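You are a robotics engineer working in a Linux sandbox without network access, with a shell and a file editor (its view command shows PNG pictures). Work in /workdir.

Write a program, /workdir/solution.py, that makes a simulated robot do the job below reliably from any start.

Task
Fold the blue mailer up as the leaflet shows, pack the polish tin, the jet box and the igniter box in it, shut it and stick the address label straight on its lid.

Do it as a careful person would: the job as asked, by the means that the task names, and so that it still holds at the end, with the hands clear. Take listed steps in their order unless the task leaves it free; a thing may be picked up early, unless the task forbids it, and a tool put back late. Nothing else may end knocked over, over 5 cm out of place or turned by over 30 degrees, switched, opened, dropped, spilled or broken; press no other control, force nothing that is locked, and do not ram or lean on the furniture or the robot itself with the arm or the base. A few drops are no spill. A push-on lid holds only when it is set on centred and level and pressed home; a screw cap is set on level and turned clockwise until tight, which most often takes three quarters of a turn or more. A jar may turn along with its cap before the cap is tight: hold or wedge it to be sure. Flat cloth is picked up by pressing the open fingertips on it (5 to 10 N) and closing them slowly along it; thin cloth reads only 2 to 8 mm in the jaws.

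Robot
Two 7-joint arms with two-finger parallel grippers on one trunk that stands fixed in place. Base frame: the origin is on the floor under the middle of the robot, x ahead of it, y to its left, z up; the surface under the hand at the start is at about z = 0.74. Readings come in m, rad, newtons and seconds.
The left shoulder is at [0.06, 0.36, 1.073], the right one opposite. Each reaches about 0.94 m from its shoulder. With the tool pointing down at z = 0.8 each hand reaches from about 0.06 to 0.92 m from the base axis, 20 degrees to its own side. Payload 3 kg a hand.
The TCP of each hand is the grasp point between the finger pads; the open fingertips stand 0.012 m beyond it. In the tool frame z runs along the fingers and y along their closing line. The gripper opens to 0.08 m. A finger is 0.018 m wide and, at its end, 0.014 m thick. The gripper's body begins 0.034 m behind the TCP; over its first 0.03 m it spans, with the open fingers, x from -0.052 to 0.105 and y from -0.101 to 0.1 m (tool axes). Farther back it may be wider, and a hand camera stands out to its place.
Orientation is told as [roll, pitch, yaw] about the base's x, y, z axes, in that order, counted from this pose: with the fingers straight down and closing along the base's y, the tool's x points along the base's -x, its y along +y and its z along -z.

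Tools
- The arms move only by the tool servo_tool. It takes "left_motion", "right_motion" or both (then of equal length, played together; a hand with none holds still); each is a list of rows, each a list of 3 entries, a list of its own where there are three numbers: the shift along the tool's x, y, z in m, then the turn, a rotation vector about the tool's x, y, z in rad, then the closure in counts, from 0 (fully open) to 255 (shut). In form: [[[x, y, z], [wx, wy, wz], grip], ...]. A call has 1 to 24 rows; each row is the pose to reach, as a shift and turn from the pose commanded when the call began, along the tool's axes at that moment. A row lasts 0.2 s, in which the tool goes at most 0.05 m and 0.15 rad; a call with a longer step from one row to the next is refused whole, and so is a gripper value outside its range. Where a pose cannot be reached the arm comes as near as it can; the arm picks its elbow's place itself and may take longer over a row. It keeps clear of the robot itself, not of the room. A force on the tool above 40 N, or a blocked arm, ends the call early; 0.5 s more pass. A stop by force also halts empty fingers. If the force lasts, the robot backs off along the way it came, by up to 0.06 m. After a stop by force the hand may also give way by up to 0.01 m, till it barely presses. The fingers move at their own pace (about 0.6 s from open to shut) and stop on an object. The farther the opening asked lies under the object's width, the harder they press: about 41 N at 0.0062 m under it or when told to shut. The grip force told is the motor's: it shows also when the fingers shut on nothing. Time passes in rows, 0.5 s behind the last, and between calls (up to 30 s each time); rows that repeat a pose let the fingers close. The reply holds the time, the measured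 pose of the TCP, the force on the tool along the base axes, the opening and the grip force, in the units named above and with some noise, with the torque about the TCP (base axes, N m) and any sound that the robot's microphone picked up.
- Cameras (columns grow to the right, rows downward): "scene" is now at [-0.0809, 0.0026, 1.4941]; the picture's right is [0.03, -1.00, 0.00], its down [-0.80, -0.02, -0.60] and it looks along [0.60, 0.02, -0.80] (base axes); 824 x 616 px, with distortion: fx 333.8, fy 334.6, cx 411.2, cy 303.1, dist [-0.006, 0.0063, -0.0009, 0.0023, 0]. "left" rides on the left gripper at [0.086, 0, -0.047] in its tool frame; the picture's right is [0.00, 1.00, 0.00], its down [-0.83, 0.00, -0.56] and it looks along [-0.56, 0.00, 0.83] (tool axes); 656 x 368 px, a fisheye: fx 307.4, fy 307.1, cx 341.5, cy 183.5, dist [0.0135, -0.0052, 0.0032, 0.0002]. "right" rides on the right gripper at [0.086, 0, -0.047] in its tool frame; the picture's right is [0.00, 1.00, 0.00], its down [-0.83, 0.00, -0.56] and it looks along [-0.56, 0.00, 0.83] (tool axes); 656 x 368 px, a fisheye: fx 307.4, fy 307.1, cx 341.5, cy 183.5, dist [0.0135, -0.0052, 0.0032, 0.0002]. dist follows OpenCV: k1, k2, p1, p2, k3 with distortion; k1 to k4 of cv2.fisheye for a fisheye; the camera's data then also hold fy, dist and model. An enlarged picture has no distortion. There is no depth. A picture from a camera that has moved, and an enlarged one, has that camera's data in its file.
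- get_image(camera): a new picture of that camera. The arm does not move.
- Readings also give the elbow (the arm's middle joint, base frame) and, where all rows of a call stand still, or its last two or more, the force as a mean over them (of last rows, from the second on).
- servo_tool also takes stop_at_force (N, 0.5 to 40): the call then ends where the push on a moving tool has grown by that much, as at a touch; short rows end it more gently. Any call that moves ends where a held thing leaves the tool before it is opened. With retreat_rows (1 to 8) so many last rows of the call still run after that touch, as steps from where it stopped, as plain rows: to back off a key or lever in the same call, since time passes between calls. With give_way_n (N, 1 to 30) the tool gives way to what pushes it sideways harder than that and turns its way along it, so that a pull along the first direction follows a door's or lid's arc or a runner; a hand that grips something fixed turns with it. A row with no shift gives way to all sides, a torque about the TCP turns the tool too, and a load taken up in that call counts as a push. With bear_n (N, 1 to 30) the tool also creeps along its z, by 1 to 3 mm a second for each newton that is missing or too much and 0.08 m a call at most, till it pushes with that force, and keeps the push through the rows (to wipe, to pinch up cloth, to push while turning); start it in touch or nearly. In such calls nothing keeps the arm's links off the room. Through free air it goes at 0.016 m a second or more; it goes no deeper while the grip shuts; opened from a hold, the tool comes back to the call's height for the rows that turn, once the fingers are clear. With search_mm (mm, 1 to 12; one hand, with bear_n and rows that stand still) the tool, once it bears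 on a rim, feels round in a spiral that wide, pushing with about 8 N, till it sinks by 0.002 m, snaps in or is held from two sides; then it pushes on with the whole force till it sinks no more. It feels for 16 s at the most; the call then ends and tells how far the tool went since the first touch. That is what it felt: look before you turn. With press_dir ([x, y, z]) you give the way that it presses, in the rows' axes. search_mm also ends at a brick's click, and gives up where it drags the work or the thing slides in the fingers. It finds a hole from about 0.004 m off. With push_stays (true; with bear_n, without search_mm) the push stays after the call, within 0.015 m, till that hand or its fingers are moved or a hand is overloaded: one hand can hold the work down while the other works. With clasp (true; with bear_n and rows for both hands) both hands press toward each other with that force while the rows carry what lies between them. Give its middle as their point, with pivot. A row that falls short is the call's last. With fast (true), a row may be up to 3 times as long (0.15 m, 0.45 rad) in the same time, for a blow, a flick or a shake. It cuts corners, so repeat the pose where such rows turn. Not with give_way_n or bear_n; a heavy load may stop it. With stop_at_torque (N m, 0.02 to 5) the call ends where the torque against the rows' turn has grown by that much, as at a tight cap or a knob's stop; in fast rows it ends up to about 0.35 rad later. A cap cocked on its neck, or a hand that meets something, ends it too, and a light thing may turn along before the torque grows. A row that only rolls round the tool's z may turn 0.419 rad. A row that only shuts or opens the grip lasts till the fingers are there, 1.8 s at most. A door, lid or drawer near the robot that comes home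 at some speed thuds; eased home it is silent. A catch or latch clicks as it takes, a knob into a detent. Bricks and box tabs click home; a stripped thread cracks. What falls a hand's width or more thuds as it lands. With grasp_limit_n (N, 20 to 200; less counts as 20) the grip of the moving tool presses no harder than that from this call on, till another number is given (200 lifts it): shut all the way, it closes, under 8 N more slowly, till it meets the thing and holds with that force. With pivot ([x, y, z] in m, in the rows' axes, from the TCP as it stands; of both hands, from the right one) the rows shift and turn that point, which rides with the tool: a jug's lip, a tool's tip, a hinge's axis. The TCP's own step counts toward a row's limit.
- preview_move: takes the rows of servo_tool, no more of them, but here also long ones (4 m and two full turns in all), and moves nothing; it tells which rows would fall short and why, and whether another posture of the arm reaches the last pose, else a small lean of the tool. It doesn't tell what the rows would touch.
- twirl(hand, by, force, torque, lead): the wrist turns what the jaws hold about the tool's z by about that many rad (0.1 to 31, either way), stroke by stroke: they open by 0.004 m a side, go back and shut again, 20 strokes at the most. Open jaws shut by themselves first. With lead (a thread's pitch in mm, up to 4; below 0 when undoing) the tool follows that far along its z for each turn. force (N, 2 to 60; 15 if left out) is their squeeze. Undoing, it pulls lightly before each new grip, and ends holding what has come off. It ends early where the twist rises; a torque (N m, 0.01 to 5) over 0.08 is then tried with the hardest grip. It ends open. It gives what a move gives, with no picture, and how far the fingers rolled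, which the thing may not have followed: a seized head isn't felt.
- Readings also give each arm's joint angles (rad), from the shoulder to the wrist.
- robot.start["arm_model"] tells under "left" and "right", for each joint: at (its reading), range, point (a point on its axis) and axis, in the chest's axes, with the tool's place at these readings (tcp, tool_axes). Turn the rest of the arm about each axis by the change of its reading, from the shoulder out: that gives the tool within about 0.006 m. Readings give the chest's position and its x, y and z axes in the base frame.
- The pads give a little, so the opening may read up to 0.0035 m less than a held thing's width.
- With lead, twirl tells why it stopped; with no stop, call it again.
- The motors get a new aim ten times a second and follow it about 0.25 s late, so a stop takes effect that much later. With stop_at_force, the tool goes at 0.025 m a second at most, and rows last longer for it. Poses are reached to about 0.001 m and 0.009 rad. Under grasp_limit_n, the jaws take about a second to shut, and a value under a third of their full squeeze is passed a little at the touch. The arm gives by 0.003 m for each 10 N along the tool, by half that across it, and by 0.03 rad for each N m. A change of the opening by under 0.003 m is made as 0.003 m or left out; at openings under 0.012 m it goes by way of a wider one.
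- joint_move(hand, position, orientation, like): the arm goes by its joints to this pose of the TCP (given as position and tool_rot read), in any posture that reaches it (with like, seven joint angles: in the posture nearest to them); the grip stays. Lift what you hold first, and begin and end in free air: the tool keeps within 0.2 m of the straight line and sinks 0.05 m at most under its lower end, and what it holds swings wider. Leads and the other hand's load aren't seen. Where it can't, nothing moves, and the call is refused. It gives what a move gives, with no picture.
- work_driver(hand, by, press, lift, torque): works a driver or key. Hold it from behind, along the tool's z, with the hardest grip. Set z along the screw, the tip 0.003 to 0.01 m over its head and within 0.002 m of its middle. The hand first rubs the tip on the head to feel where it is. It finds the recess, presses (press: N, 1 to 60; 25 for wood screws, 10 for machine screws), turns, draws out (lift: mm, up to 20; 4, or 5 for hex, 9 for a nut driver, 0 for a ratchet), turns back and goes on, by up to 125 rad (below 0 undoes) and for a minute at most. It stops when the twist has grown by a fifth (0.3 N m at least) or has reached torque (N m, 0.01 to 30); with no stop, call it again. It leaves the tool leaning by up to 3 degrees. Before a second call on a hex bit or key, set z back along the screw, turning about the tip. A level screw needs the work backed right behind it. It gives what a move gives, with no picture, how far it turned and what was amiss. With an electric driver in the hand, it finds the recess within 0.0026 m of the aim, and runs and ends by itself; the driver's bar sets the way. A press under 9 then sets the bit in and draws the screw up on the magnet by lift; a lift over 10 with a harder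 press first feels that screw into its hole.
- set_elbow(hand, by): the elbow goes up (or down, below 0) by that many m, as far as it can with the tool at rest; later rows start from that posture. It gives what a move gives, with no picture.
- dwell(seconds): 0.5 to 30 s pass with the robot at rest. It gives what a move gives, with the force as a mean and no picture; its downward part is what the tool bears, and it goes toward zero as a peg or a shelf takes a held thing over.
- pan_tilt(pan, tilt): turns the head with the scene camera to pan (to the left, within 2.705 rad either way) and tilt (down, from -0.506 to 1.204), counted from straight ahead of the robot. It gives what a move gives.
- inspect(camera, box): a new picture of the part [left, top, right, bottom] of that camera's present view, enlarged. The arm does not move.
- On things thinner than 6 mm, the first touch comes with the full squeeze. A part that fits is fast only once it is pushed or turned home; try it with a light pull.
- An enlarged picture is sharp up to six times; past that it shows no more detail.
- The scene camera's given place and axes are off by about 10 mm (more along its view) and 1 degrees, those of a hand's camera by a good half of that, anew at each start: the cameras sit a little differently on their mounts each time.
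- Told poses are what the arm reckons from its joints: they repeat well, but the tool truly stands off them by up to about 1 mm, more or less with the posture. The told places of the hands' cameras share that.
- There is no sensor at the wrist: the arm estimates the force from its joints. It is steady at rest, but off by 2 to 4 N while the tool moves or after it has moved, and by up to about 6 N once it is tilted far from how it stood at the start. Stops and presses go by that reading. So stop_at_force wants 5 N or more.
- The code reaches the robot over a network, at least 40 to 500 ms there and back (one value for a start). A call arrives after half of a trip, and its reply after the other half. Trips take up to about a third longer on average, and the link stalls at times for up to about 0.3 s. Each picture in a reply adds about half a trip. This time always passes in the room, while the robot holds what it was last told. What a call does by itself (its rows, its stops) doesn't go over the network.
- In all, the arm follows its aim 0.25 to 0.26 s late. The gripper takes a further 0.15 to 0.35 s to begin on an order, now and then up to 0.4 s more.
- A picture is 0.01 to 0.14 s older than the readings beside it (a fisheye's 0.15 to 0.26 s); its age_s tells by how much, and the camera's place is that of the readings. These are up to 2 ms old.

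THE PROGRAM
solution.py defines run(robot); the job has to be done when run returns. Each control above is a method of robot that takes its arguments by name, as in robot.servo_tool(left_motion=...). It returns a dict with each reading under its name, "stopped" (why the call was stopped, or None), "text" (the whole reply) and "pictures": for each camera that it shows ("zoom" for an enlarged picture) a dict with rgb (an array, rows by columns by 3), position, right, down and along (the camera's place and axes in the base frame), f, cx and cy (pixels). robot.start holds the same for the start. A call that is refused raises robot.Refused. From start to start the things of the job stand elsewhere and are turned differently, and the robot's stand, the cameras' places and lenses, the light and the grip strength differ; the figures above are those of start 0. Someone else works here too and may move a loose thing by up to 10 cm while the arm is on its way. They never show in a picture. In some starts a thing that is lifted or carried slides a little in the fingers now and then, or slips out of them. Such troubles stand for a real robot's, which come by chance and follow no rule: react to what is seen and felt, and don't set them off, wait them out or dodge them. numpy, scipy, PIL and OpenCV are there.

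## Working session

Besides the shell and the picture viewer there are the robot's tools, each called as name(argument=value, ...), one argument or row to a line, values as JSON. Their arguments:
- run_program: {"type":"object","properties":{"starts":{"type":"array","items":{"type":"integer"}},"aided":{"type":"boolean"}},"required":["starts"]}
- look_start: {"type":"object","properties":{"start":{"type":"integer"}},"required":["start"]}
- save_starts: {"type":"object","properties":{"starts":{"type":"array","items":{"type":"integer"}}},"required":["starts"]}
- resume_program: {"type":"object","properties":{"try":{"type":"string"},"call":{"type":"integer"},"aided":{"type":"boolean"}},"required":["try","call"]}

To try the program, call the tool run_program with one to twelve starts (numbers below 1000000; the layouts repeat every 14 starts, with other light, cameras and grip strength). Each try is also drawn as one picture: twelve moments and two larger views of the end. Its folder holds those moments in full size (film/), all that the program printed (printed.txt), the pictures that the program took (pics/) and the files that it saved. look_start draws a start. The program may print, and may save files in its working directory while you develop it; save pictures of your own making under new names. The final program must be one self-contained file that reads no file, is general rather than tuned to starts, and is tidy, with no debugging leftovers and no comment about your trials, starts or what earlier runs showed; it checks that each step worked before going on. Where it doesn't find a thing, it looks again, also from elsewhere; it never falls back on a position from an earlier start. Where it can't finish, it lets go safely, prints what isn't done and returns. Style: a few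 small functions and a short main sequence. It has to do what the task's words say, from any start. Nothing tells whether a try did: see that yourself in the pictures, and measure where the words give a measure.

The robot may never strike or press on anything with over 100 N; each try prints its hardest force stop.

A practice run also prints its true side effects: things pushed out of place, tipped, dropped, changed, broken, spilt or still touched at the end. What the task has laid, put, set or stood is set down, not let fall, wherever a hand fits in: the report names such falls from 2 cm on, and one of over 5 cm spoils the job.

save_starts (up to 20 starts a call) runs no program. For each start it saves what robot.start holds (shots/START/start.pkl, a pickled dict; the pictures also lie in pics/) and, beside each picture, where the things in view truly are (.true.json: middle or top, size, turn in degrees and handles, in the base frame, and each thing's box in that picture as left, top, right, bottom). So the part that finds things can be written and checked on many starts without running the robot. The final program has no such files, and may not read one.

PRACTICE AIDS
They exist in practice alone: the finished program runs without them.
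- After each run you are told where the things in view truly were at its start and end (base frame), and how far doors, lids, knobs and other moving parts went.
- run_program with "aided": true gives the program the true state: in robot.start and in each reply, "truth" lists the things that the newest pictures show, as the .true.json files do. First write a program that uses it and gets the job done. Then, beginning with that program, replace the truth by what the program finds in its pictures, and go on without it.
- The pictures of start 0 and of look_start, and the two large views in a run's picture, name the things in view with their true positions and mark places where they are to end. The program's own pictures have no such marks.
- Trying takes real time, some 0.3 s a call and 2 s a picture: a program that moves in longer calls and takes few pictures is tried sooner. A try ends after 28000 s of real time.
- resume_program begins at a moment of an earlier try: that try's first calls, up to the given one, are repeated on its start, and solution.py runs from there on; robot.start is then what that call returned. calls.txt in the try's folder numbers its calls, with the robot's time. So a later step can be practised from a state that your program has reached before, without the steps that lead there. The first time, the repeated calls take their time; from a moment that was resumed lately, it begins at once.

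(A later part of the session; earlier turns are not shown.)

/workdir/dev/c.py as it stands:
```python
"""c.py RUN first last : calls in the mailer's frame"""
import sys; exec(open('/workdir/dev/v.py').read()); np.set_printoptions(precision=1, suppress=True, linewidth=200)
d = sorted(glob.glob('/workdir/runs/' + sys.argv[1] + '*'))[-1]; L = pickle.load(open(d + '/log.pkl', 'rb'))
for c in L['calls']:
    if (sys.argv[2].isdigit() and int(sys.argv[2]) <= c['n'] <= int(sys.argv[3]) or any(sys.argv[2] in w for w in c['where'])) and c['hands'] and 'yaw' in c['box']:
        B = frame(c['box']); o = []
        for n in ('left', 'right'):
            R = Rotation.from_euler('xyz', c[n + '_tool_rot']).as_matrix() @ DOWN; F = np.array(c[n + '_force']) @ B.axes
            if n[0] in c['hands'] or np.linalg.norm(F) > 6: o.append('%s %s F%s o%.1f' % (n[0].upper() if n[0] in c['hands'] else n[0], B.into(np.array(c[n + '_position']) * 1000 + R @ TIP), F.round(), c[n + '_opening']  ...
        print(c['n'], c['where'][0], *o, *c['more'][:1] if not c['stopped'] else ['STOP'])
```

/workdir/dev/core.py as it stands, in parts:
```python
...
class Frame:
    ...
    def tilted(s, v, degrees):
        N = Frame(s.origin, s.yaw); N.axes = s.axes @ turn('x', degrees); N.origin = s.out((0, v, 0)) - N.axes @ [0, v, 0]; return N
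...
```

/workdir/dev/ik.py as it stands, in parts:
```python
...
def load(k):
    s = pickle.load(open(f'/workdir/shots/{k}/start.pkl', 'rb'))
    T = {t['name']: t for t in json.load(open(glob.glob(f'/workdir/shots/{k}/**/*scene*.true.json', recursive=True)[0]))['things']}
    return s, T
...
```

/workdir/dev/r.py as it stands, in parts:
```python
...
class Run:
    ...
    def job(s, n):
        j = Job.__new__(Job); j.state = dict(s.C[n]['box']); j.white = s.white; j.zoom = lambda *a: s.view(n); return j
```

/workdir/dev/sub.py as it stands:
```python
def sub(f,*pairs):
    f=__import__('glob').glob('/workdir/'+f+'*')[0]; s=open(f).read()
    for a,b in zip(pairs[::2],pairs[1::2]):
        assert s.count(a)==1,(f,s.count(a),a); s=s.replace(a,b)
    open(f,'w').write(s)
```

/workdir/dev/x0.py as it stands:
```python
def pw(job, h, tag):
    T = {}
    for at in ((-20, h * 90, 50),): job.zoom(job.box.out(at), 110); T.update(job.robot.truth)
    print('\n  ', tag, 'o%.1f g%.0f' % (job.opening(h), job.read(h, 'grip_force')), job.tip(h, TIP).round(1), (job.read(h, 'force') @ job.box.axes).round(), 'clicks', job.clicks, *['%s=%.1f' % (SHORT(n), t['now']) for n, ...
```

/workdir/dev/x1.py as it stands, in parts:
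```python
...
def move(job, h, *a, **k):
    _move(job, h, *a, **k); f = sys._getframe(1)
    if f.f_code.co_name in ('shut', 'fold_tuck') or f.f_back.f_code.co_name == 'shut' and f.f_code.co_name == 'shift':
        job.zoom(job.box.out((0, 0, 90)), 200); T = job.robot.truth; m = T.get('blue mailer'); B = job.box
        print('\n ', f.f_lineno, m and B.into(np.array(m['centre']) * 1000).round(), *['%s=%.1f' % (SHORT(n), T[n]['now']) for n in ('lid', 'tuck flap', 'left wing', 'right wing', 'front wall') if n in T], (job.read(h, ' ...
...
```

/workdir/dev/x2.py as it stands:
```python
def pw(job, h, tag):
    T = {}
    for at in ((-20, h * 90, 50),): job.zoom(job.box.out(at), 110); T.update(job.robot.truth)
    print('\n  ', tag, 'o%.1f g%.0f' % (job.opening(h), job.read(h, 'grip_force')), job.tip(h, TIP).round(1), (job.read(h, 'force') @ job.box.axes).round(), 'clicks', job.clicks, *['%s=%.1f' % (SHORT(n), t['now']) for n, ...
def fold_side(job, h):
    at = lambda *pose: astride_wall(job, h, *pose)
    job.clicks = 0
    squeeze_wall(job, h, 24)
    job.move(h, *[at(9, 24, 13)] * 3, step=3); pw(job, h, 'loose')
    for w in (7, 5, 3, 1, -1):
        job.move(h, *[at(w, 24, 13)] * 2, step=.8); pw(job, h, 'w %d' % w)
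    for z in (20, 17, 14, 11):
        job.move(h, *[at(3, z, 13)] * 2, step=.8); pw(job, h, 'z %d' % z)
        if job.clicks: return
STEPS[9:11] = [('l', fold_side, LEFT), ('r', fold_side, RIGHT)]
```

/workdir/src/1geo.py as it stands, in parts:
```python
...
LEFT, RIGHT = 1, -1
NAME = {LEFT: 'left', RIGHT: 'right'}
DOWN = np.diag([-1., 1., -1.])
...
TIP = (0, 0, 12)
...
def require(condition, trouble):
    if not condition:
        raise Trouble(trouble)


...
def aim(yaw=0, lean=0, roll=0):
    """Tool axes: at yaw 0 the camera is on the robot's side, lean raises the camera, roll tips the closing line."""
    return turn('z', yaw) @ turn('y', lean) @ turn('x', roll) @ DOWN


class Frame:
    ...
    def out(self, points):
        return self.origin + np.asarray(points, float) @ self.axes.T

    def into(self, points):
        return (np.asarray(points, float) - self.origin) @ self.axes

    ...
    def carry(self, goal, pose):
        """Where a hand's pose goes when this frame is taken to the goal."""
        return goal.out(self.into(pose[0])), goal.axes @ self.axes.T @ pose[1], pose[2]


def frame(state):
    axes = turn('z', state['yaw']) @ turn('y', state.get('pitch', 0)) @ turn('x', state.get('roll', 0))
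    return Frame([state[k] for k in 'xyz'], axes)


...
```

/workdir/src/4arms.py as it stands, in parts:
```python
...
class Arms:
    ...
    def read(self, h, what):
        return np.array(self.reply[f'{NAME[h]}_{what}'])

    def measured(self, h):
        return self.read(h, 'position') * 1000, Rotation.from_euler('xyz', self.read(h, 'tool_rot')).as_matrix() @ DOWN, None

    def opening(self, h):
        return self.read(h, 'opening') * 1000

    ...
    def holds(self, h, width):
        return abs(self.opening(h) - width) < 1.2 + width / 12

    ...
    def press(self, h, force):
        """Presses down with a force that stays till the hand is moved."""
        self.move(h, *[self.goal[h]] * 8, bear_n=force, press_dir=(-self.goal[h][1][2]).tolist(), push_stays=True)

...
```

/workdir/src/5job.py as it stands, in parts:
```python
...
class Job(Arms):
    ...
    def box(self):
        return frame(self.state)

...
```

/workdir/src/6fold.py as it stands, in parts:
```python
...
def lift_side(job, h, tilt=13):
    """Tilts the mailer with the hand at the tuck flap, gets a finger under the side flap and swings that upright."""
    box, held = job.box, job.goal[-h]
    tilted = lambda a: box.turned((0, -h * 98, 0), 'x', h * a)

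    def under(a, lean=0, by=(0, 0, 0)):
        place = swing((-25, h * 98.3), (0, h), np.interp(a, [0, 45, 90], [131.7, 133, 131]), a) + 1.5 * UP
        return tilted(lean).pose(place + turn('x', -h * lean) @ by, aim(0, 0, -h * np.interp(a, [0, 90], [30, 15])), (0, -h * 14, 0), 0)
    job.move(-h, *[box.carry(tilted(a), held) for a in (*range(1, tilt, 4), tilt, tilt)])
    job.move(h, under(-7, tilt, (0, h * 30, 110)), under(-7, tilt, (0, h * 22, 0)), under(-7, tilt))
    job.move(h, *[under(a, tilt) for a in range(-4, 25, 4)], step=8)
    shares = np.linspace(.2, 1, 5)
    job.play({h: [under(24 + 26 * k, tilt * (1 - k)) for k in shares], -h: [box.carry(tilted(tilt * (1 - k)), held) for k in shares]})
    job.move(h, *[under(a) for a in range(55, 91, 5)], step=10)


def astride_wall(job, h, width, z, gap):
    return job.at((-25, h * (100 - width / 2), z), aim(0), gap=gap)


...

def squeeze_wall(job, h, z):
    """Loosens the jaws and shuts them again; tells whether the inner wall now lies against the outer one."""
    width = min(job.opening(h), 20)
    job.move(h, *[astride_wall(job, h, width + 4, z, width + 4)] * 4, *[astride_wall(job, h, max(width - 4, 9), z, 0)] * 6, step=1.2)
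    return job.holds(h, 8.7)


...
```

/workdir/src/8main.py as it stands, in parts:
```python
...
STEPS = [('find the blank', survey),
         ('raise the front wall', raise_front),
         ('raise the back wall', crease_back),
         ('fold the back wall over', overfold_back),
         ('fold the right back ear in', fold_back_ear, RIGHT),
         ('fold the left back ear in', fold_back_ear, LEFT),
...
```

```bash
cd /workdir; python3 - <<'E'
exec(open('/workdir/dev/r.py').read())
for pat,a,b in (('092_start22',169,180),('092_start18',171,176),('099_start24',172,177),('099_start21',169,180),('098_start14',171,174),('098_start19',171,176)):
  R=Run(pat); print(pat)
  for n in range(a,b+1):
    c=R.C[n]
    if c['name']!='servo_tool' or 'l' not in c['hands']: continue
    B=frame(c['box']); g=c['goal'][1]; rows=c['rows']['left_motion']
    cmd=[(B.into(g[0]+g[1]@np.array(r[0])*1000+g[1]@TIP), 80-r[2]*80/255) for r in rows]
    p=B.into(np.array(c['left_position'])*1000+Rotation.from_euler('xyz',c['left_tool_rot']).as_matrix()@DOWN@TIP)
    if p[2]<60: print('  ',n,' '.join('%.0f/%.0f/%.0f'%(q[1],q[2],gp) for q,gp in cmd[-12:]),'->',p[1:].round(1),'o%.1f'%(c['left_opening']*1000),(np.array(c['left_force'])@B.axes).round(),'C'*str(c['more']).count('click'), c['left_grip_force'])
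E
```

```text
092_start22
   169 86/89/48 84/80/52 83/70/54 83/63/55 83/57/54 84/51/53 84/46/51 86/42/48 87/38/44 89/35/40 86/31/30 82/27/30 -> [85.7 26.6] o30.6 [ 1. -1.  2.]  1.9
   170 89/26/22 91/26/18 94/26/14 94/26/14 94/26/14 94/23/14 -> [92.1 26.4] o20.5 [-3. -1. 10.]  20.6
   171 94/22/14 94/20/14 94/19/14 94/18/14 94/16/14 -> [91.8 26.4] o20.3 [-8.  1. 25.]  19.8
   172 100/16/0 100/16/0 100/16/0 100/16/0 100/16/0 -> [93.3 26.6] o18.2 [ -5. -12.  24.]  23.9
   173 100/16/0 100/14/0 99/14/13 98/14/13 97/14/13 95/14/13 94/14/13 94/14/13 94/14/13 94/14/13 -> [92.6 26.3] o18.2 [-7.  2. 29.]  15.7
   174 94/14/13 94/12/13 94/12/13 -> [92.3 23.8] o18.6 [-6.  4. 31.]  17.2
   175 92/19/22 89/26/22 91/26/18 94/26/14 94/26/14 94/26/14 94/23/14 -> [93.4 23.1] o15.6 [-1. -0.  3.]  4.7
   176 94/22/14 94/20/14 94/18/14 -> [93.2 22.7] o15.6 [-2.  2. 13.]  5.0
   177 100/18/0 100/18/0 100/18/0 100/18/0 100/18/0 -> [97.4 22.3] o9.1 [-0. -5.  9.]  25.5
   178 100/17/0 100/16/0 100/14/0 99/14/13 98/14/13 97/14/13 95/14/13 94/14/13 94/14/13 94/14/13 94/14/13 -> [95.7 20.7] o13.1 [-4.  7. 19.] CC 0.1
   179 94/14/13 94/12/13 94/12/13 -> [95.5 20.7] o13.1 [-8. 11. 27.]  0.2
092_start18
   171 86/89/48 84/80/52 83/70/54 83/63/55 83/57/54 84/51/53 84/46/51 86/42/48 87/38/44 89/35/40 86/31/30 82/27/30 -> [86.2 28.2] o30.1 [-1. -1.  1.]  0.6
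   172 90/26/22 92/26/18 93/26/14 93/26/14 93/26/14 93/23/14 -> [92.4 28.6] o16.7 [-3. -2. 12.]  14.0
   173 93/22/14 93/20/14 93/19/14 93/18/14 93/16/14 -> [92.4 27.2] o16.7 [-5. -1. 23.]  16.0
   174 100/16/0 100/16/0 100/16/0 100/16/0 100/16/0 -> [97.5 25.6] o9.0 [-0. -7. 17.]  44.2
   175 100/16/0 100/14/0 99/14/13 98/14/13 97/14/13 95/14/13 94/14/13 94/14/13 94/14/13 94/14/13 -> [97.3 19. ] o13.0 [-2.  6. 13.] CC 0.0
   176 94/14/13 94/12/13 94/12/13 -> [97.1 18.9] o13.0 [-4.  8. 21.]  0.2
099_start24
   172 86/89/48 84/80/52 83/70/54 83/63/55 83/57/54 84/51/53 84/46/51 86/42/48 87/38/44 89/35/40 86/31/30 82/27/30 -> [87.7 28.7] o30.2 [-1.  4.  6.]  2.3
   173 88/24/24 88/24/24 88/24/24 89/24/0 90/24/0 91/24/0 92/24/0 92/24/0 92/24/0 92/24/0 92/24/0 92/24/0 -> [89.2 27.8] o22.0 [-2.  0.  2.]  7.6
   174 88/24/24 88/24/24 88/24/24 89/24/0 90/24/0 91/24/0 92/24/0 92/24/0 92/24/0 92/24/0 92/24/0 92/24/0 -> [93.  26.6] o8.9 [0. 3. 8.]  41.2
   175 93/21/13 94/20/13 94/20/13 94/20/13 94/20/13 95/20/0 95/20/0 95/20/0 95/20/0 95/20/0 95/20/0 95/20/0 -> [94.6 20.3] o9.1 [ 1. -2.  3.] CC 40.9
   176 95/19/0 95/18/0 95/17/0 95/17/0 95/16/0 95/15/13 95/15/13 95/14/13 95/14/13 95/14/13 95/14/13 -> [93.2 19.3] o13.1 [-3. -1. 15.]  0.1
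   177 95/13/13 95/12/13 95/12/13 -> [93.2 19.3] o13.1 [-4. -1. 18.]  0.0
099_start21
   169 86/89/48 84/80/52 83/70/54 83/63/55 83/57/54 84/51/53 84/46/51 86/42/48 87/38/44 89/35/40 86/31/30 82/27/30 -> [85.6 28.5] o30.4 [-2.  4.  5.]  2.2
   170 88/24/24 88/24/24 88/24/24 89/24/0 90/24/0 91/24/0 92/24/0 92/24/0 92/24/0 92/24/0 92/24/0 92/24/0 -> [92.7 26.7] o9.0 [-1.  4.  9.]  34.9
   171 93/21/13 94/20/13 94/20/13 94/20/13 94/20/13 94/20/0 96/20/0 96/20/0 96/20/0 96/20/0 96/20/0 96/20/0 -> [94.3 22.3] o9.0 [-2.  1.  8.]  35.3
   172 96/19/0 96/18/0 96/17/0 96/17/0 96/16/0 96/15/13 96/15/13 96/14/13 96/14/13 96/14/13 96/14/13 -> [94.1 22. ] o13.0 [-4.  3. 22.]  0.1
   173 92/24/17 92/24/17 92/24/17 93/24/0 94/24/0 94/24/0 96/24/0 96/24/0 96/24/0 96/24/0 96/24/0 96/24/0 -> [94.8 24.5] o9.0 [ 0. -0.  1.]  35.2
   174 94/20/13 94/20/13 94/20/13 94/20/13 94/20/13 94/20/0 96/20/0 96/20/0 96/20/0 96/20/0 96/20/0 96/20/0 -> [94.4 22.3] o9.0 [-1.  0.  7.]  35.0
   175 96/19/0 96/18/0 96/17/0 96/17/0 96/16/0 96/15/13 96/15/13 96/14/13 96/14/13 96/14/13 96/14/13 -> [94.2 22.1] o13.0 [-7.  4. 22.]  0.1
   176 92/24/17 92/24/17 92/24/17 93/24/0 94/24/0 94/24/0 96/24/0 96/24/0 96/24/0 96/24/0 96/24/0 96/24/0 -> [94.5 24.9] o9.0 [-0. -1.  2.]  35.4
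   177 94/20/13 94/20/13 94/20/13 94/20/13 94/20/13 94/20/0 96/20/0 96/20/0 96/20/0 96/20/0 96/20/0 96/20/0 -> [94.9 22.1] o9.0 [-2.  2.  7.]  34.3
   178 96/19/0 96/18/0 96/17/0 96/17/0 96/16/0 96/15/13 96/15/13 96/14/13 96/14/13 96/14/13 96/14/13 -> [93.7 20.3] o13.0 [-3.  1. 17.] CC 0.1
   179 96/13/13 96/12/13 96/12/13 -> [93.6 20.2] o13.0 [-4.  1. 22.]  0.1
098_start14
   171 86/89/48 84/80/52 83/70/54 83/63/55 83/57/54 84/51/53 84/46/51 86/42/48 87/38/44 89/35/40 86/31/30 82/27/30 -> [86.6 28.4] o30.2 [1. 3. 4.]  2.5
   172 88/23/24 88/23/24 88/23/24 92/24/0 92/24/0 92/24/0 92/24/0 92/24/0 92/24/0 -> [94.  26.4] o9.0 [-0.  6.  7.]  38.2
   173 96/19/0 96/19/13 96/18/13 96/17/13 96/16/13 96/16/13 96/15/13 96/14/13 96/13/13 96/13/13 96/12/13 96/12/13 -> [93.9 19.5] o13.0 [-1.  1. 19.] CC 0.1
098_start19
   171 86/89/48 84/80/52 83/70/54 83/63/55 83/57/54 84/51/53 84/46/51 86/42/48 87/38/44 89/35/40 86/31/30 82/27/30 -> [86.  28.9] o30.1 [-1.  4.  2.]  1.7
   172 88/23/24 88/23/24 88/23/24 92/24/0 92/24/0 92/24/0 92/24/0 92/24/0 92/24/0 -> [93.5 27.9] o9.0 [0. 7. 9.]  41.7
   173 96/19/13 96/19/13 96/18/13 96/17/13 96/16/13 96/16/13 96/15/13 96/14/13 96/13/13 96/13/13 96/12/13 96/12/13 -> [94.6 22.5] o13.0 [-3.  3. 27.]  0.0
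   174 92/23/17 92/23/17 92/23/17 96/24/0 96/24/0 96/24/0 96/24/0 96/24/0 96/24/0 -> [95.6 24.8] o8.8 [1. 2. 3.]  42.3
   175 96/19/0 96/19/0 96/18/0 96/17/13 96/16/13 96/16/13 96/15/13 96/14/13 96/13/13 96/13/13 96/12/13 96/12/13 -> [94.  20.7] o13.3 [-5.  1. 21.] CC 0.0
```

```bash
cd /workdir; cat dev/x0.py > dev/x2.py; cat >> dev/x2.py <<'E'
def fold_side(job, h):
    at = lambda *pose: astride_wall(job, h, *pose)
    job.clicks = 0
    for _ in range(3):
        squeeze_wall(job, h, 24); pw(job, h, 'sq')
        job.move(h, at(9, 20, 0), at(0, 16, 0), at(0, 16, 0), step=.9); pw(job, h, 'pre')
        job.move(h, at(0, 13.5, 13), *[at(0, 13.5, 13)] * 2, step=.7); pw(job, h, 'loose')
        if job.clicks: return
STEPS[9:11] = [('l', fold_side, LEFT), ('r', fold_side, RIGHT)]
E
./build resume=099_start23:9 call=194 upto=9 extra=dev/x2.py
```

```text
resume 099_start23 call 194
```

resume_program(
  try="099_start23",
  call=194,
  aided=true,
)

```text
start 23: the program ran to its end; ended at 422 s after 6 calls; force stops 1, the hardest at 40 N; side effects: kit box flap is still touched; kit box left roll is still touched; picture: runs/105_start23/film.png
truly, at the start (base frame, m): blue mailer middle [0.528, 0.004, 0.741], turned -93.0 degrees; polish tin middle [0.679, 0.363, 0.757], turned -76.0 degrees; blue mailer inside top [0.532, 0.004, 0.743], turned -93.0 degrees; jet box middle [0.482, 0.276, 0.755], turned -127.0 degrees; igniter box middle [0.601, 0.343, 0.757], turned -80.0 degrees; address label middle [0.58, -0.412, 0.815], turned -75.0 degrees; blue mailer right outer wall middle [0.521, -0.126, 0.741], turned to 0.0 degrees (shut 90.0, open 0.0); blue mailer right wall top middle [0.519, -0.161, 0.741], turned to 0.0 degrees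 (shut 90.0, open 0.0); blue mailer right back ear middle [0.613, -0.123, 0.741], turned to 0.0 degrees (shut 90.0, open 0.0); blue mailer left inner wall middle [0.538, 0.203, 0.741], turned to 0.0 degrees (shut 90.0, open 0.0); blue mailer right inner wall middle [0.518, -0.195, 0.741], turned to 0.0 degrees (shut 90.0, open 0.0); blue mailer left wall top middle [0.536, 0.168, 0.741], turned to 0.0 degrees (shut 90.0, open 0.0); blue mailer right front ear middle [0.43, -0.114, 0.741], turned to -0.0 degrees (shut 90.0, open 0.0); blue mailer back wall middle [0.621, -0.001, 0.741], turned to -0.0 degrees (shut 90.0, open 0.0); spares board middle [0.609, 0.345, 0.744], turned -76.0 degrees; blue mailer left outer wall middle [0.534, 0.134, 0.741], turned to 0.0 degrees (shut 90.0, open 0.0)
truly, at the end (base frame, m): blue mailer middle [0.503, -0.002, 0.741], turned -89.0 degrees; polish tin middle [0.679, 0.363, 0.757], turned -76.0 degrees; blue mailer inside top [0.507, -0.002, 0.743], turned -89.0 degrees; jet box middle [0.482, 0.276, 0.755], turned -127.0 degrees; igniter box middle [0.601, 0.343, 0.757], turned -80.0 degrees; address label middle [0.58, -0.412, 0.815], turned -75.0 degrees; blue mailer left front ear middle [0.465, 0.093, 0.774], turned to 89.5 degrees (shut 90.0, open 0.0); blue mailer left outer wall middle [0.501, 0.097, 0.773], turned to 89.8 degrees (shut 90.0, open 0.0); blue mailer left inner wall middle [0.501, 0.089, 0.776], turned to 108.0 degrees (shut 90.0, open 0.0); blue mailer left wall top middle [0.501, 0.093, 0.806], turned to 69.7 degrees (shut 90.0, open 0.0); blue mailer tuck flap middle [0.564, -0.001, 0.952], turned to -1.9 degrees (shut 90.0, open 0.0); blue mailer front wall middle [0.439, -0.003, 0.773], turned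 to 85.3 degrees (shut 90.0, open 0.0); blue mailer lid middle [0.567, -0.001, 0.864], turned to 6.5 degrees (shut 90.0, open 0.0); blue mailer right lid wing middle [0.568, -0.111, 0.865], turned to 0.1 degrees (shut 90.0, open 0.0); blue mailer left lid wing middle [0.565, 0.109, 0.865], turned to 0.5 degrees (shut 90.0, open 0.0); blue mailer back wall middle [0.567, -0.001, 0.773], turned to 85.6 degrees (shut 90.0, open 0.0)
truly, parts that move: blue mailer right outer wall turns from 90 (shut) to 0 (open) degrees: 0 at the start, 0 to 0 on the way, 0 at the end; blue mailer right wall top turns from 90 (shut) to 0 (open) degrees: 0 at the start, 0 to 0 on the way, 0 at the end; blue mailer right back ear turns from 90 (shut) to 0 (open) degrees: 0 at the start, 0 to 0 on the way, 0 at the end; blue mailer left inner wall turns from 90 (shut) to 0 (open) degrees: 0 at the start, 0 to 111.1 on the way, 108 at the end; blue mailer right inner wall turns from 90 (shut) to 0 (open) degrees: 0 at the start, 0 to 0 on the way, 0 at the end; blue mailer left wall top turns from 90 (shut) to 0 (open) degrees: 0 at the start, 0 to 93.3 on the way, 69.7 at the end; blue mailer right front ear turns from 90 (shut) to 0 (open) degrees: -0 at the start, -0 to -0 on the way, -0 at the end; blue mailer back wall turns from 90 (shut) to 0 (open) degrees: -0 at the start, -0 to 85.6 on the way, 85.6 at the end
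 #9@194
   sq o9.0 g44 [-24.   93.1  27. ] [-2.  5.  9.] clicks 0 LIW=111.1 LW=90.3 LWT=68.9
   pre o9.0 g44 [-24.1  93.7  26.9] [ -6. -10.  25.] clicks 0 LIW=110.8 LW=90.0 LWT=69.2  STOP 199 ['fold_side:1224'] row 1 (left hand): the force on th
Trouble: stopped in row 1 (left hand): the force on the tool passed its limit at 40 N (the readings are from after the stop); the commanded pose is now the measured one
  at (501 -2 1) LW=0/90 LIW=0/108 LWT=0/70 lid=0/6
Not done: l, r, set the mailer clear of the items, pack the polish tin, pack the jet box, pack the igniter box, set the mailer clear of the label feeder, fold the left wing in, shut the lid, stick the label on
```

```bash
cd /workdir; python3 - <<'E'
exec(open('/workdir/dev/r.py').read())
for d in sorted(glob.glob('/workdir/runs/09[0289]*')+glob.glob('/workdir/runs/08[69]*')):
    L=pickle.load(open(d+'/log.pkl','rb')); out=[]
    st={s['step']:s['call'] for s in L['steps']}
    for lk in L['looks']:
        k=max([s for s,c in st.items() if c<lk['n']],default=0)
        if 8<=k<=10:
            T=lk['truth']; out.append('#%d '%k+' '.join('%s%.0f'%(s,T[n]['now']) if n in T else s+'-' for s,n in (('FW','front wall'),('BW','back wall'),('lid','lid'),('LWT','left wall top'),('RWT','right wall top'))))
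    if out: print(d[-11:],' | '.join(out[:4]))
E
```

```text
086_start26 #8 FW81 BW- lid- LWT-0 RWT- | #9 FW- BW- lid- LWT38 RWT-
089_start26 #8 FW86 BW- lid- LWT-0 RWT- | #9 FW- BW- lid1 LWT89 RWT- | #10 FW- BW- lid- LWT89 RWT- | #10 FW- BW- lid- LWT89 RWT-
090_start15 #8 FW- BW- lid- LWT-0 RWT-1 | #9 FW- BW- lid1 LWT- RWT-0 | #10 FW- BW- lid1 LWT- RWT-0 | #10 FW- BW- lid0 LWT- RWT90
090_start18 #8 FW86 BW- lid- LWT-0 RWT- | #9 FW- BW- lid1 LWT89 RWT- | #10 FW- BW- lid1 LWT89 RWT- | #10 FW- BW- lid-0 LWT89 RWT-
092_start15 #8 FW- BW- lid- LWT-0 RWT-1 | #9 FW- BW- lid- LWT-0 RWT-1 | #9 FW- BW- lid- LWT- RWT-0 | #10 FW- BW- lid- LWT91 RWT-0
092_start18 #8 FW- BW- lid- LWT-0 RWT-1 | #9 FW- BW- lid1 LWT90 RWT- | #10 FW- BW- lid-0 LWT90 RWT-
092_start20 #8 FW- BW- lid- LWT-0 RWT-1
092_start22 #8 FW- BW- lid-0 LWT- RWT-1 | #9 FW- BW- lid1 LWT- RWT-0 | #10 FW- BW- lid- LWT- RWT-0 | #10 FW- BW- lid- LWT- RWT89
098_start14 #8 FW- BW- lid- LWT-0 RWT-1 | #9 FW- BW- lid- LWT88 RWT- | #10 FW- BW- lid- LWT88 RWT-0 | #10 FW- BW- lid- LWT88 RWT88
098_start16 #8 FW- BW- lid- LWT-1 RWT-1 | #9 FW- BW- lid- LWT46 RWT-0 | #9 FW- BW- lid- LWT54 RWT-0
098_start17 #8 FW- BW- lid- LWT-0 RWT-1 | #9 FW- BW- lid- LWT72 RWT-0 | #9 FW- BW- lid- LWT72 RWT-0
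098_start19 #8 FW- BW- lid- LWT-0 RWT-1 | #9 FW- BW- lid- LWT87 RWT- | #10 FW- BW- lid- LWT87 RWT-
099_start21 #8 FW- BW- lid- LWT-0 RWT-1 | #9 FW- BW- lid- LWT89 RWT-0 | #10 FW- BW- lid- LWT89 RWT- | #10 FW- BW- lid- LWT88 RWT-
099_start23 #8 FW- BW- lid- LWT-0 RWT-1 | #9 FW- BW- lid- LWT70 RWT-0 | #9 FW- BW- lid4 LWT48 RWT-
099_start24 #8 FW84 BW- lid- LWT-0 RWT- | #9 FW- BW- lid1 LWT89 RWT- | #10 FW- BW- lid- LWT89 RWT-0 | #10 FW- BW- lid- LWT89 RWT-0
```

```bash
cd /workdir; python3 - <<'E'
exec(open('/workdir/dev/r.py').read())
for d in sorted(glob.glob('/workdir/runs/09[0289]*')+glob.glob('/workdir/runs/08[69]*')):
    L=pickle.load(open(d+'/log.pkl','rb')); out=[]
    st={s['step']:s['call'] for s in L['steps']}
    for lk in L['looks']:
        k=max([s for s,c in st.items() if c<lk['n']],default=0)
        if 3<=k<=8:
            T=lk['truth']; a=lk['after']; out.append('#%d F%.0f/%s B%.0f'%(k,a.get('front wall',0),'%.0f'%T['front wall']['now'] if 'front wall' in T else '-',a.get('back wall',0)))
    if out: print(d[-11:],' '.join(out[-5:]))
    for c in L['calls']:
        if c['name']=='servo_tool' and any('roll_wall' in w for w in c['where']):
            B=frame(c['box']); k='right' if 'l' in c['hands'] else 'left'
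            p=B.into(np.array(c[k+'_position'])*1000+Rotation.from_euler('xyz',c[k+'_tool_rot']).as_matrix()@DOWN@TIP)
            if c['rows'][('left' if k=='right' else 'right')+'_motion'][-1][2]<170 and len(c['rows'][('left' if k=='right' else 'right')+'_motion'])>8: print('      ',c['n'],'holder',p.round(1),(np.array(c[k+'_force'])@B.axes).round())
E
```

```text
086_start26 #8 F81/81 B39Traceback (most recent call last):
  File "<stdin>", line 14, in <module>
KeyError: 'rows'
```

```bash
cd /workdir; python3 - <<'E'
exec(open('/workdir/dev/r.py').read())
for d in sorted(glob.glob('/workdir/runs/09[0289]*')+glob.glob('/workdir/runs/089*')):
    L=pickle.load(open(d+'/log.pkl','rb')); out=[]
    st={s['step']:s['call'] for s in L['steps']}
    for lk in L['looks']:
        k=max([s for s,c in st.items() if c<lk['n']],default=0)
        if 5<=k<=8:
            T=lk['truth']; a=lk['after']; out.append('#%d F%.0f/%s B%.0f'%(k,a.get('front wall',0),'%.0f'%T['front wall']['now'] if 'front wall' in T else '-',a.get('back wall',0)))
    last=-9
    for c in L['calls']:
        if c['name']=='servo_tool' and any('roll_wall' in w for w in c['where']):
            B=frame(c['box']); k='right' if 'l' in c['hands'] else 'left'
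            p=B.into(np.array(c[k+'_position'])*1000+Rotation.from_euler('xyz',c[k+'_tool_rot']).as_matrix()@DOWN@TIP)
            if c['n']>last+1: out.append('holder %s %s'%(p.round(1),(np.array(c[k+'_force'])@B.axes).round()))
            last=c['n']
    if out: print(d[-11:],' '.join(out))
E
```

```text
089_start26 #6 F87/87 B39 #7 F85/85 B39 #8 F86/86 B39 holder [ 62.3 -47.9 207.7] [-3.  1.  5.] holder [ 60.1  48.9 207.6] [0. 0. 7.]
090_start15 #5 F51/- B44 #6 F86/- B44 #7 F85/- B44 #8 F87/- B44 holder [ 63.5 -48.1 206.9] [1. 1. 8.] holder [ 59.7  47.1 207.6] [-2.  2.  8.]
090_start18 #5 F51/51 B45 #6 F86/86 B45 #7 F86/86 B45 #8 F86/86 B45 holder [ 61.6 -47.4 207.9] [-0.  2. 10.] holder [ 60.8  47.7 207. ] [-1. -0.  7.]
092_start15 #5 F51/- B43 #6 F84/- B43 #7 F82/- B43 #8 F84/- B43 holder [ 62.6 -47.6 206.6] [ 3. -0.  5.] holder [ 60.4  48.9 206.8] [-0.  2.  8.]
092_start18 #5 F51/- B45 #6 F85/- B45 #7 F84/- B45 #8 F55/- B45 holder [ 61.3 -47.6 209.7] [1. 1. 8.] holder [ 61.2  47.2 207.4] [-2. -1.  7.]
092_start20 #5 F51/- B45 #6 F86/- B45 #7 F87/- B45 #8 F85/- B45 holder [ 63.9 -48.  207.2] [2. 1. 5.]
092_start22 #5 F50/- B43 #6 F86/- B43 #7 F86/- B43 #8 F84/- B43 holder [ 62.3 -47.7 206.5] [-2. -2.  6.] holder [ 60.8  47.6 207.7] [ 1. -4.  8.]
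098_start14 #5 F50/- B44 #6 F86/- B44 #7 F84/- B44 #8 F84/- B44 holder [ 63.8 -47.8 207.1] [1. 3. 3.] holder [ 59.3  47.2 206.8] [ 2. -0.  5.]
098_start16 #5 F51/- B44 #6 F86/- B44 #7 F85/- B44 #8 F86/- B44 holder [ 62.5 -47.1 207.5] [ 2. -2. 11.] holder [ 63.8 -50.9 207.4] [ 1. -2.  2.]
098_start17 #5 F51/- B46 #6 F87/- B46 #7 F88/- B46 #8 F86/- B46 holder [ 63.3 -48.5 206.1] [ 2.  2. 12.]
098_start19 #5 F51/- B44 #6 F87/- B44 #7 F85/- B44 #8 F85/- B44 holder [ 64.2 -49.1 206. ] [0. 1. 4.] holder [ 61.4  47.6 207.7] [ 1. -3.  6.]
099_start21 #5 F51/- B45 #6 F86/- B45 #7 F87/- B45 #8 F85/- B45 holder [ 60.8 -46.1 207.1] [0. 0. 5.] holder [ 60.5  47.6 207.2] [-1.  2.  8.]
099_start23 #5 F50/- B46 #6 F86/- B46 #7 F86/- B46 #8 F84/- B46 holder [ 62.4 -48.5 207.5] [-0. -0. 10.]
099_start24 #5 F50/- B44 #6 F84/85 B44 #7 F83/84 B44 #8 F84/84 B44 holder [ 62.5 -46.6 207.5] [2. 2. 6.] holder [ 60.   48.3 207.3] [-1.  1.  5.] holder [ 59.9  47.4 207.7] [-1. -2.  5.]
```

```bash
cd /workdir; cat dev/x0.py > dev/x2.py; cat >> dev/x2.py <<'E'
def fold_side(job, h):
    at = lambda *pose: astride_wall(job, h, *pose)
    job.clicks = 0
    squeeze_wall(job, h, 24)
    for g in (9.5, 9, 8.5, 8, 7):
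        job.move(h, *[at(9, 24, 14)] * 3, step=3)
        job.move(h, *[at(9, 24, g)] * 4); pw(job, h, 'gap %.1f' % g)
        if job.clicks: return
        job.move(h, *[at(9, 14, g)] * 2, step=.8); pw(job, h, '  press')
        if job.clicks: return
STEPS[9:11] = [('l', fold_side, LEFT), ('r', fold_side, RIGHT)]
E
./build resume=099_start23:9 call=194 upto=9 extra=dev/x2.py
```

```text
resume 099_start23 call 194
```

resume_program(
  try="099_start23",
  call=194,
  aided=true,
)

```text
start 23: the program ran to its end; ended at 432 s after 12 calls; force stops 0; side effects: kit box flap is still touched; kit box left side is still touched; kit box left inner is still touched; kit box left roll is still touched; picture: runs/106_start23/film.png
truly, at the start (base frame, m): blue mailer middle [0.528, 0.004, 0.741], turned -93.0 degrees; polish tin middle [0.679, 0.363, 0.757], turned -76.0 degrees; blue mailer inside top [0.532, 0.004, 0.743], turned -93.0 degrees; jet box middle [0.482, 0.276, 0.755], turned -127.0 degrees; igniter box middle [0.601, 0.343, 0.757], turned -80.0 degrees; address label middle [0.58, -0.412, 0.815], turned -75.0 degrees; blue mailer right outer wall middle [0.521, -0.126, 0.741], turned to 0.0 degrees (shut 90.0, open 0.0); blue mailer right wall top middle [0.519, -0.161, 0.741], turned to 0.0 degrees (shut 90.0, open 0.0); blue mailer right back ear middle [0.613, -0.123, 0.741], turned to 0.0 degrees (shut 90.0, open 0.0); blue mailer left inner wall middle [0.538, 0.203, 0.741], turned to 0.0 degrees (shut 90.0, open 0.0); blue mailer right inner wall middle [0.518, -0.195, 0.741], turned to 0.0 degrees (shut 90.0, open 0.0); blue mailer left wall top middle [0.536, 0.168, 0.741], turned to 0.0 degrees (shut 90.0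, open 0.0); blue mailer right front ear middle [0.43, -0.114, 0.741], turned to -0.0 degrees (shut 90.0, open 0.0); blue mailer back wall middle [0.621, -0.001, 0.741], turned to -0.0 degrees (shut 90.0, open 0.0); spares board middle [0.609, 0.345, 0.744], turned -76.0 degrees; blue mailer left outer wall middle [0.534, 0.134, 0.741], turned to 0.0 degrees (shut 90.0, open 0.0)
truly, at the end (base frame, m): blue mailer middle [0.501, -0.002, 0.742], turned -89.0 degrees; polish tin middle [0.679, 0.363, 0.757], turned -76.0 degrees; blue mailer inside top [0.505, -0.002, 0.743], turned -89.0 degrees; jet box middle [0.482, 0.276, 0.755], turned -127.0 degrees; igniter box middle [0.601, 0.343, 0.757], turned -80.0 degrees; address label middle [0.58, -0.412, 0.815], turned -75.0 degrees; blue mailer left front ear middle [0.464, 0.092, 0.773], turned to 89.6 degrees (shut 90.0, open 0.0); blue mailer left outer wall middle [0.499, 0.096, 0.773], turned to 89.9 degrees (shut 90.0, open 0.0); blue mailer left inner wall middle [0.499, 0.09, 0.774], turned to 98.9 degrees (shut 90.0, open 0.0); blue mailer left wall top middle [0.499, 0.093, 0.805], turned to 81.4 degrees (shut 90.0, open 0.0); blue mailer tuck flap middle [0.563, -0.001, 0.952], turned to -1.2 degrees (shut 90.0, open 0.0); blue mailer front wall middle [0.439, -0.003, 0.773], turned to 87.9 degrees (shut 90.0, open 0.0); blue mailer lid middle [0.564, -0.001, 0.864], turned to 3.9 degrees (shut 90.0, open 0.0); blue mailer right lid wing middle [0.567, -0.111, 0.865], turned to 0.1 degrees (shut 90.0, open 0.0); blue mailer left lid wing middle [0.562, 0.11, 0.865], turned to 0.5 degrees (shut 90.0, open 0.0); blue mailer back wall middle [0.564, -0.001, 0.773], turned to 87.3 degrees (shut 90.0, open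 0.0)
truly, parts that move: blue mailer right outer wall turns from 90 (shut) to 0 (open) degrees: 0 at the start, 0 to 0 on the way, 0 at the end; blue mailer right wall top turns from 90 (shut) to 0 (open) degrees: 0 at the start, 0 to 0 on the way, 0 at the end; blue mailer right back ear turns from 90 (shut) to 0 (open) degrees: 0 at the start, 0 to 0 on the way, 0 at the end; blue mailer left inner wall turns from 90 (shut) to 0 (open) degrees: 0 at the start, 0 to 111.1 on the way, 98.9 at the end; blue mailer right inner wall turns from 90 (shut) to 0 (open) degrees: 0 at the start, 0 to 0 on the way, 0 at the end; blue mailer left wall top turns from 90 (shut) to 0 (open) degrees: 0 at the start, 0 to 93.3 on the way, 81.4 at the end; blue mailer right front ear turns from 90 (shut) to 0 (open) degrees: -0 at the start, -0 to -0 on the way, -0 at the end; blue mailer back wall turns from 90 (shut) to 0 (open) degrees: -0 at the start, -0 to 87.3 on the way, 87.3 at the end
 #9@194
   gap 9.5 o10.5 g6 [-24.9  95.1  24.3] [0. 0. 0.] clicks 0 LIW=108.7 LW=89.8 LWT=69.5
     press o10.5 g6 [-24.5  94.8  21.6] [-6.  5. 21.] clicks 0 LIW=108.8 LW=89.9 LWT=69.5
   gap 9.0 o9.4 g5 [-25.2  95.5  24.4] [-0. -1. -1.] clicks 0 LIW=106.4 LW=89.8 LWT=73.7
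     press o9.4 g5 [-24.2  95.5  20.6] [-5.  2. 18.] clicks 2 LIW=99.0 LW=89.9 LWT=81.4The mailer is folded, packed, shut and labelled.
```

```bash
cd /workdir; python3 dev/c.py 099_start24 194 210; python3 dev/c.py 099_start24 232 243; python3 - <<'E'
exec(open('/workdir/dev/r.py').read())
R=Run('099_start24')
for lk in R.L['looks']:
    if 185<lk['n']<250:
        T=lk['truth']; m=T.get('blue mailer'); print(lk['n'],[round(lk['after'][k],1) for k in ('x','y','yaw')], m and (np.round(m['centre'],4),m['yaw']), {n:t['now'] for n,t in T.items() if 'now' in t and 'right' in n})
E
```

```text
194 drop_flap:763 L [ 60.9  47.7 208.3] F[-1. -1. -0.] o2.7
195 drop_flap:764 L [ 61.   47.6 208.3] F[-0. -1. -0.] o50.0
196 drop_flap:765 L [ 19.5 260.6 270.3] F[-1. -0.  2.] o50.0
197 park:410 L [-66.2 372.1 308.2] F[ 0. -2.  0.] o50.0 R [  17.9 -402.9  307.5] F[ 1. -0. -0.] o50.2
199 grip_flap:756 L [ 19.1 200.7 290.6] F[ 0. -2. -0.] o50.0
201 grip_flap:758 L [ 58.9  47.9 207. ] F[-1. -1. -1.] o50.0
202 clamp_flap:741 L [ 59.7  48.1 207.8] F[-1. -1. -2.] o2.7
203 clamp_flap:742 L [ 60.3  48.  207.7] F[-2. -1.  7.] o2.7
204 lift_side:776 L [ 59.5  94.8 210.3] F[-1. -1. -1.] o2.7
205 lift_side:777 R [ -25.8 -233.1   43.6] F[ 1. -1. -1.] o0.0
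206 lift_side:778 R [ -25.  -209.4  110.1] F[ 2.  0. -1.] o0.0
207 lift_side:780 L [ 60.1  48.1 208.6] F[-1.  1.  4.] o2.7 R [ -24.9 -191.6   87.1] F[ 2. -0.  1.] o0.0
208 lift_side:781 R [ -24.8 -108.4  117. ] F[ 1. -1. -0.] o0.0
209 roll_wall:796 R [-24.9 -85.3  26.9] F[ 2. -1.  0.] o30.0
210 squeeze_wall:802 l [ 59.8  49.1 207.3] F[-1.  5.  5.] o2.7 R [-25.1 -92.5  23.7] F[-0. -5.  0.] o2.7
232 grip_flap:756 L [ 19.4 199.1 289.9] F[0. 1. 2.] o49.6
234 grip_flap:758 L [ 59.1  48.1 207.6] F[-1. -2. -1.] o49.6
235 clamp_flap:741 L [ 59.   48.1 207.6] F[-1. -2. -1.] o2.7
236 clamp_flap:742 L [ 60.1  47.9 207.8] F[-1. -1.  7.] o2.7
237 lift_side:776 L [ 60.2  94.  214. ] F[-1. -3.  7.] o2.7
238 lift_side:777 l [ 60.3  94.3 214. ] F[-1. -3.  8.] o2.7 R [ -25.  -234.2   43.8] F[ 2. -0.  0.] o0.0
239 lift_side:778 l [ 60.5  95.1 213.9] F[-0. -1.  7.] o2.7 R [ -25.2 -210.8  110.5] F[ 2. -1. -1.] o0.0
240 lift_side:780 L [ 60.5  49.7 207.6] F[-0.  3.  6.] o2.5 R [ -25.  -191.7   87.5] F[ 1. -1.  0.] o0.0
241 lift_side:781 R [ -25.3 -109.5  117.1] F[ 1. -2. -1.] o0.0
242 roll_wall:796 R [-25.1 -86.1  27.7] F[ 1. -1.  3.] o30.4
243 squeeze_wall:802 R [-24.7 -93.3  27.4] F[-1. -4.  9.] o8.9
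198 [np.float64(474.0), np.float64(12.8), np.float64(-6.1)] (array([0.47, 0.01, 0.74]), -96.0) {'right wing': 0.2, 'right inner wall': 0.8, 'right wall top': -0.4}
230 [np.float64(473.3), np.float64(11.9), np.float64(-6.9)] (array([0.47, 0.01, 0.74]), -97.0) {'right wing': 0.2, 'right inner wall': 0.7, 'right wall top': -0.4}
```

```bash
cd /workdir; python3 - <<'E'
exec(open('/workdir/dev/r.py').read())
for p in ('099_start24','098_start16','098_start17','092_start20'):
  R=Run(p)
  for n,c in R.C.items():
    if c['name']=='servo_tool' and c['stopped'] and any('wall' in w for w in c['where']): print(p,n,c['where'][0],c['stopped'][:90],len(list(c['rows'].values())[0]))
E
```

```text
099_start24 173 squeeze_wall:802 stopped in row 3 (left hand): the held thing left the tool; the commanded pose is now the  16
098_start16 205 latch_wall:803 stopped in row 11 (left hand): the force on the tool passed its limit at 40 N (the reading 17
098_start16 234 roll_wall:792 stopped in row 14 (left hand): the force on the tool passed its limit at 41 N (the reading 17
098_start17 173 latch_wall:803 stopped in row 11 (left hand): the force on the tool passed its limit at 40 N (the reading 18
092_start20 175 roll_wall:794 stopped in row 5 (left hand): the force on the tool passed its limit at 40 N (the readings 10
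```

```bash
cd /workdir; cat dev/sub.py; python3 - <<'E'
exec(open('dev/sub.py').read())
s=open('src/6fold.py').read()
a=s.index('def squeeze_wall'); b=s.index('def fold_side')
s=s[:a]+'''def squeeze_wall(job, h):
    """Loosens the jaws and shuts them again; tells whether the inner wall now lies against the outer one."""
    width = min(job.opening(h), 20)
    job.move(h, *[astride_wall(job, h, width + 4, 24, width + 4)] * 4, *[astride_wall(job, h, max(width - 4, 9), 24, 0)] * 6, step=1.2)
    return job.holds(h, 8.7)


def latch_wall(job, h):
    """Works the tabs of the inner wall over the base, holds them lightly over their slots and presses them home with the palm."""
    at = lambda *pose: astride_wall(job, h, *pose)
    job.clicks = 0
    require(any(squeeze_wall(job, h) for _ in range(8)), f'the {NAME[h]} inner wall is not rolled in')
    for gap in (8.6, 8.1, 7.5, 9, 8.3, 7, 8.6, 7.8):
        if not job.clicks:
            job.move(h, *[at(9, 24, 14)] * 3, *[at(9, 24, gap)] * 4, step=3)
            job.move(h, *[at(9, 13.5, gap)] * 2, step=.8)
    require(job.clicks, f'the tabs of the {NAME[h]} wall did not click home')
    job.move(h, at(9, 21, 13), at(9, 21, 13), step=3)
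    job.move(h, at(9, 12, 13), step=.7)
    job.move(h, at(9, 22, 13), *[at(36, 24, 40)] * 2, at(36, 100, 40), job.at((-45, h * 200, 150), aim(0)), step=20)


'''+s[b:]
open('src/6fold.py','w').write(s)
sub('src/6', """    job.move(-h, *[box.carry(tilted(a), held) for a in (*range(1, tilt, 4), tilt, tilt)])
""", """    job.move(-h, *[box.carry(tilted(a), held) for a in (*range(1, tilt, 4), tilt, tilt)])
    require(job.measured(-h)[0][2] > job.goal[-h][0][2] + 1, 'the mailer does not stand on its edge')
""")
E
python3 - <<'E'
exec(open('/workdir/dev/r.py').read())
for d in sorted(glob.glob('/workdir/runs/09[289]*')):
    L=pickle.load(open(d+'/log.pkl','rb')); out=[]
    C=L['calls']
    for i,c in enumerate(C):
        if c['name']=='servo_tool' and c['where'][0].startswith('lift_side') and not C[i-1]['where'][0].startswith('lift_side') and 'goal' in c:
            k='left' if 'l' in c['hands'] else 'right'; h=1 if k=='left' else -1
            g=C[i+1]['goal'][h]; out.append('%s dz%.1f F%.0f'%(k[0],c[k+'_position'][2]*1000-g[0][2],c[k+'_force'][2]))
    print(d[-11:],out)
E
```

```text
def sub(f,*pairs):
    f=__import__('glob').glob('/workdir/'+f+'*')[0]; s=open(f).read()
    for a,b in zip(pairs[::2],pairs[1::2]):
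        assert s.count(a)==1,(f,s.count(a),a); s=s.replace(a,b)
    open(f,'w').write(s)
092_start15 ['r dz3.1 F7', 'l dz3.0 F7']
092_start18 ['r dz6.2 F9', 'l dz4.0 F6']
092_start20 ['r dz3.7 F4']
092_start22 ['r dz3.1 F6', 'l dz4.3 F9']
098_start14 ['r dz3.5 F6', 'l dz3.7 F6']
098_start16 ['r dz4.1 F9', 'r dz4.8 F8']
098_start17 ['r dz2.6 F12']
098_start19 ['r dz2.2 F3', 'l dz4.4 F6']
099_start21 ['r dz3.7 F6', 'l dz3.4 F9']
099_start23 ['r dz4.2 F10']
099_start24 ['r dz3.9 F6', 'l dz0.8 F-1', 'l dz4.4 F7']
```

```bash
cd /workdir; python3 - <<'E'
exec(open('dev/sub.py').read())
sub('src/6', "job.goal[-h][0][2] + 1,", "job.goal[-h][0][2] + 1.4,")
E
cat dev/x0.py > dev/x2.py; cat >> dev/x2.py <<'E'
def only(job, h):
    latch_wall(job, h); pw(job, h, 'end')
STEPS[9:11] = [('l', only, LEFT), ('r', only, RIGHT)]
E
./build resume=099_start23:9 call=194 upto=9 extra=dev/x2.py
```

```text
resume 099_start23 call 194
```

resume_program(
  try="099_start23",
  call=194,
  aided=true,
)

```text
start 23: the program ran to its end; ended at 423 s after 5 calls; force stops 1, the hardest at 40 N; side effects: kit box flap is still touched; kit box left roll is still touched; picture: runs/107_start23/film.png
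truly, at the start (base frame, m): blue mailer middle [0.528, 0.004, 0.741], turned -93.0 degrees; polish tin middle [0.679, 0.363, 0.757], turned -76.0 degrees; blue mailer inside top [0.532, 0.004, 0.743], turned -93.0 degrees; jet box middle [0.482, 0.276, 0.755], turned -127.0 degrees; igniter box middle [0.601, 0.343, 0.757], turned -80.0 degrees; address label middle [0.58, -0.412, 0.815], turned -75.0 degrees; blue mailer right outer wall middle [0.521, -0.126, 0.741], turned to 0.0 degrees (shut 90.0, open 0.0); blue mailer right wall top middle [0.519, -0.161, 0.741], turned to 0.0 degrees (shut 90.0, open 0.0); blue mailer right back ear middle [0.613, -0.123, 0.741], turned to 0.0 degrees (shut 90.0, open 0.0); blue mailer left inner wall middle [0.538, 0.203, 0.741], turned to 0.0 degrees (shut 90.0, open 0.0); blue mailer right inner wall middle [0.518, -0.195, 0.741], turned to 0.0 degrees (shut 90.0, open 0.0); blue mailer left wall top middle [0.536, 0.168, 0.741], turned to 0.0 degrees (shut 90.0, open 0.0); blue mailer right front ear middle [0.43, -0.114, 0.741], turned to -0.0 degrees (shut 90.0, open 0.0); blue mailer back wall middle [0.621, -0.001, 0.741], turned to -0.0 degrees (shut 90.0, open 0.0); spares board middle [0.609, 0.345, 0.744], turned -76.0 degrees; blue mailer left outer wall middle [0.534, 0.134, 0.741], turned to 0.0 degrees (shut 90.0, open 0.0)
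truly, at the end (base frame, m): blue mailer middle [0.502, -0.002, 0.741], turned -89.0 degrees; polish tin middle [0.679, 0.363, 0.757], turned -76.0 degrees; blue mailer inside top [0.506, -0.002, 0.743], turned -89.0 degrees; jet box middle [0.482, 0.276, 0.755], turned -127.0 degrees; igniter box middle [0.601, 0.343, 0.757], turned -80.0 degrees; address label middle [0.58, -0.412, 0.815], turned -75.0 degrees; blue mailer left front ear middle [0.464, 0.093, 0.774], turned to 89.5 degrees (shut 90.0, open 0.0); blue mailer left inner wall middle [0.501, 0.087, 0.776], turned to 101.8 degrees (shut 90.0, open 0.0); blue mailer left outer wall middle [0.501, 0.097, 0.773], turned to 89.4 degrees (shut 90.0, open 0.0); blue mailer left wall top middle [0.501, 0.094, 0.806], turned to 71.9 degrees (shut 90.0, open 0.0); blue mailer tuck flap middle [0.564, -0.001, 0.952], turned to -2.1 degrees (shut 90.0, open 0.0); blue mailer front wall middle [0.438, -0.003, 0.773], turned to 85.3 degrees (shut 90.0, open 0.0); blue mailer lid middle [0.566, -0.001, 0.864], turned to 6.7 degrees (shut 90.0, open 0.0); blue mailer right lid wing middle [0.568, -0.111, 0.865], turned to 0.1 degrees (shut 90.0, open 0.0); blue mailer left lid wing middle [0.564, 0.109, 0.865], turned to 0.5 degrees (shut 90.0, open 0.0); blue mailer back wall middle [0.566, -0.001, 0.773], turned to 85.6 degrees (shut 90.0, open 0.0)
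truly, parts that move: blue mailer right outer wall turns from 90 (shut) to 0 (open) degrees: 0 at the start, 0 to 0 on the way, 0 at the end; blue mailer right wall top turns from 90 (shut) to 0 (open) degrees: 0 at the start, 0 to 0 on the way, 0 at the end; blue mailer right back ear turns from 90 (shut) to 0 (open) degrees: 0 at the start, 0 to 0 on the way, 0 at the end; blue mailer left inner wall turns from 90 (shut) to 0 (open) degrees: 0 at the start, 0 to 110.6 on the way, 101.8 at the end; blue mailer right inner wall turns from 90 (shut) to 0 (open) degrees: 0 at the start, 0 to 0 on the way, 0 at the end; blue mailer left wall top turns from 90 (shut) to 0 (open) degrees: 0 at the start, 0 to 93.3 on the way, 71.9 at the end; blue mailer right front ear turns from 90 (shut) to 0 (open) degrees: -0 at the start, -0 to -0 on the way, -0 at the end; blue mailer back wall turns from 90 (shut) to 0 (open) degrees: -0 at the start, -0 to 85.6 on the way, 85.6 at the end
 #9@194  STOP 198 ['latch_wall:814', 'only:1222'] row 3 (left hand): the force on th
Trouble: stopped in row 3 (left hand): the force on the tool passed its limit at 40 N (the readings are from after the stop); the commanded pose is now the measured one
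  at (501 -2 1) LIW=0/102 LW=0/89 LWT=0/72 lid=0/7
Not done: l, r, set the mailer clear of the items, pack the polish tin, pack the jet box, pack the igniter box, set the mailer clear of the label feeder, fold the left wing in, shut the lid, stick the label on
```

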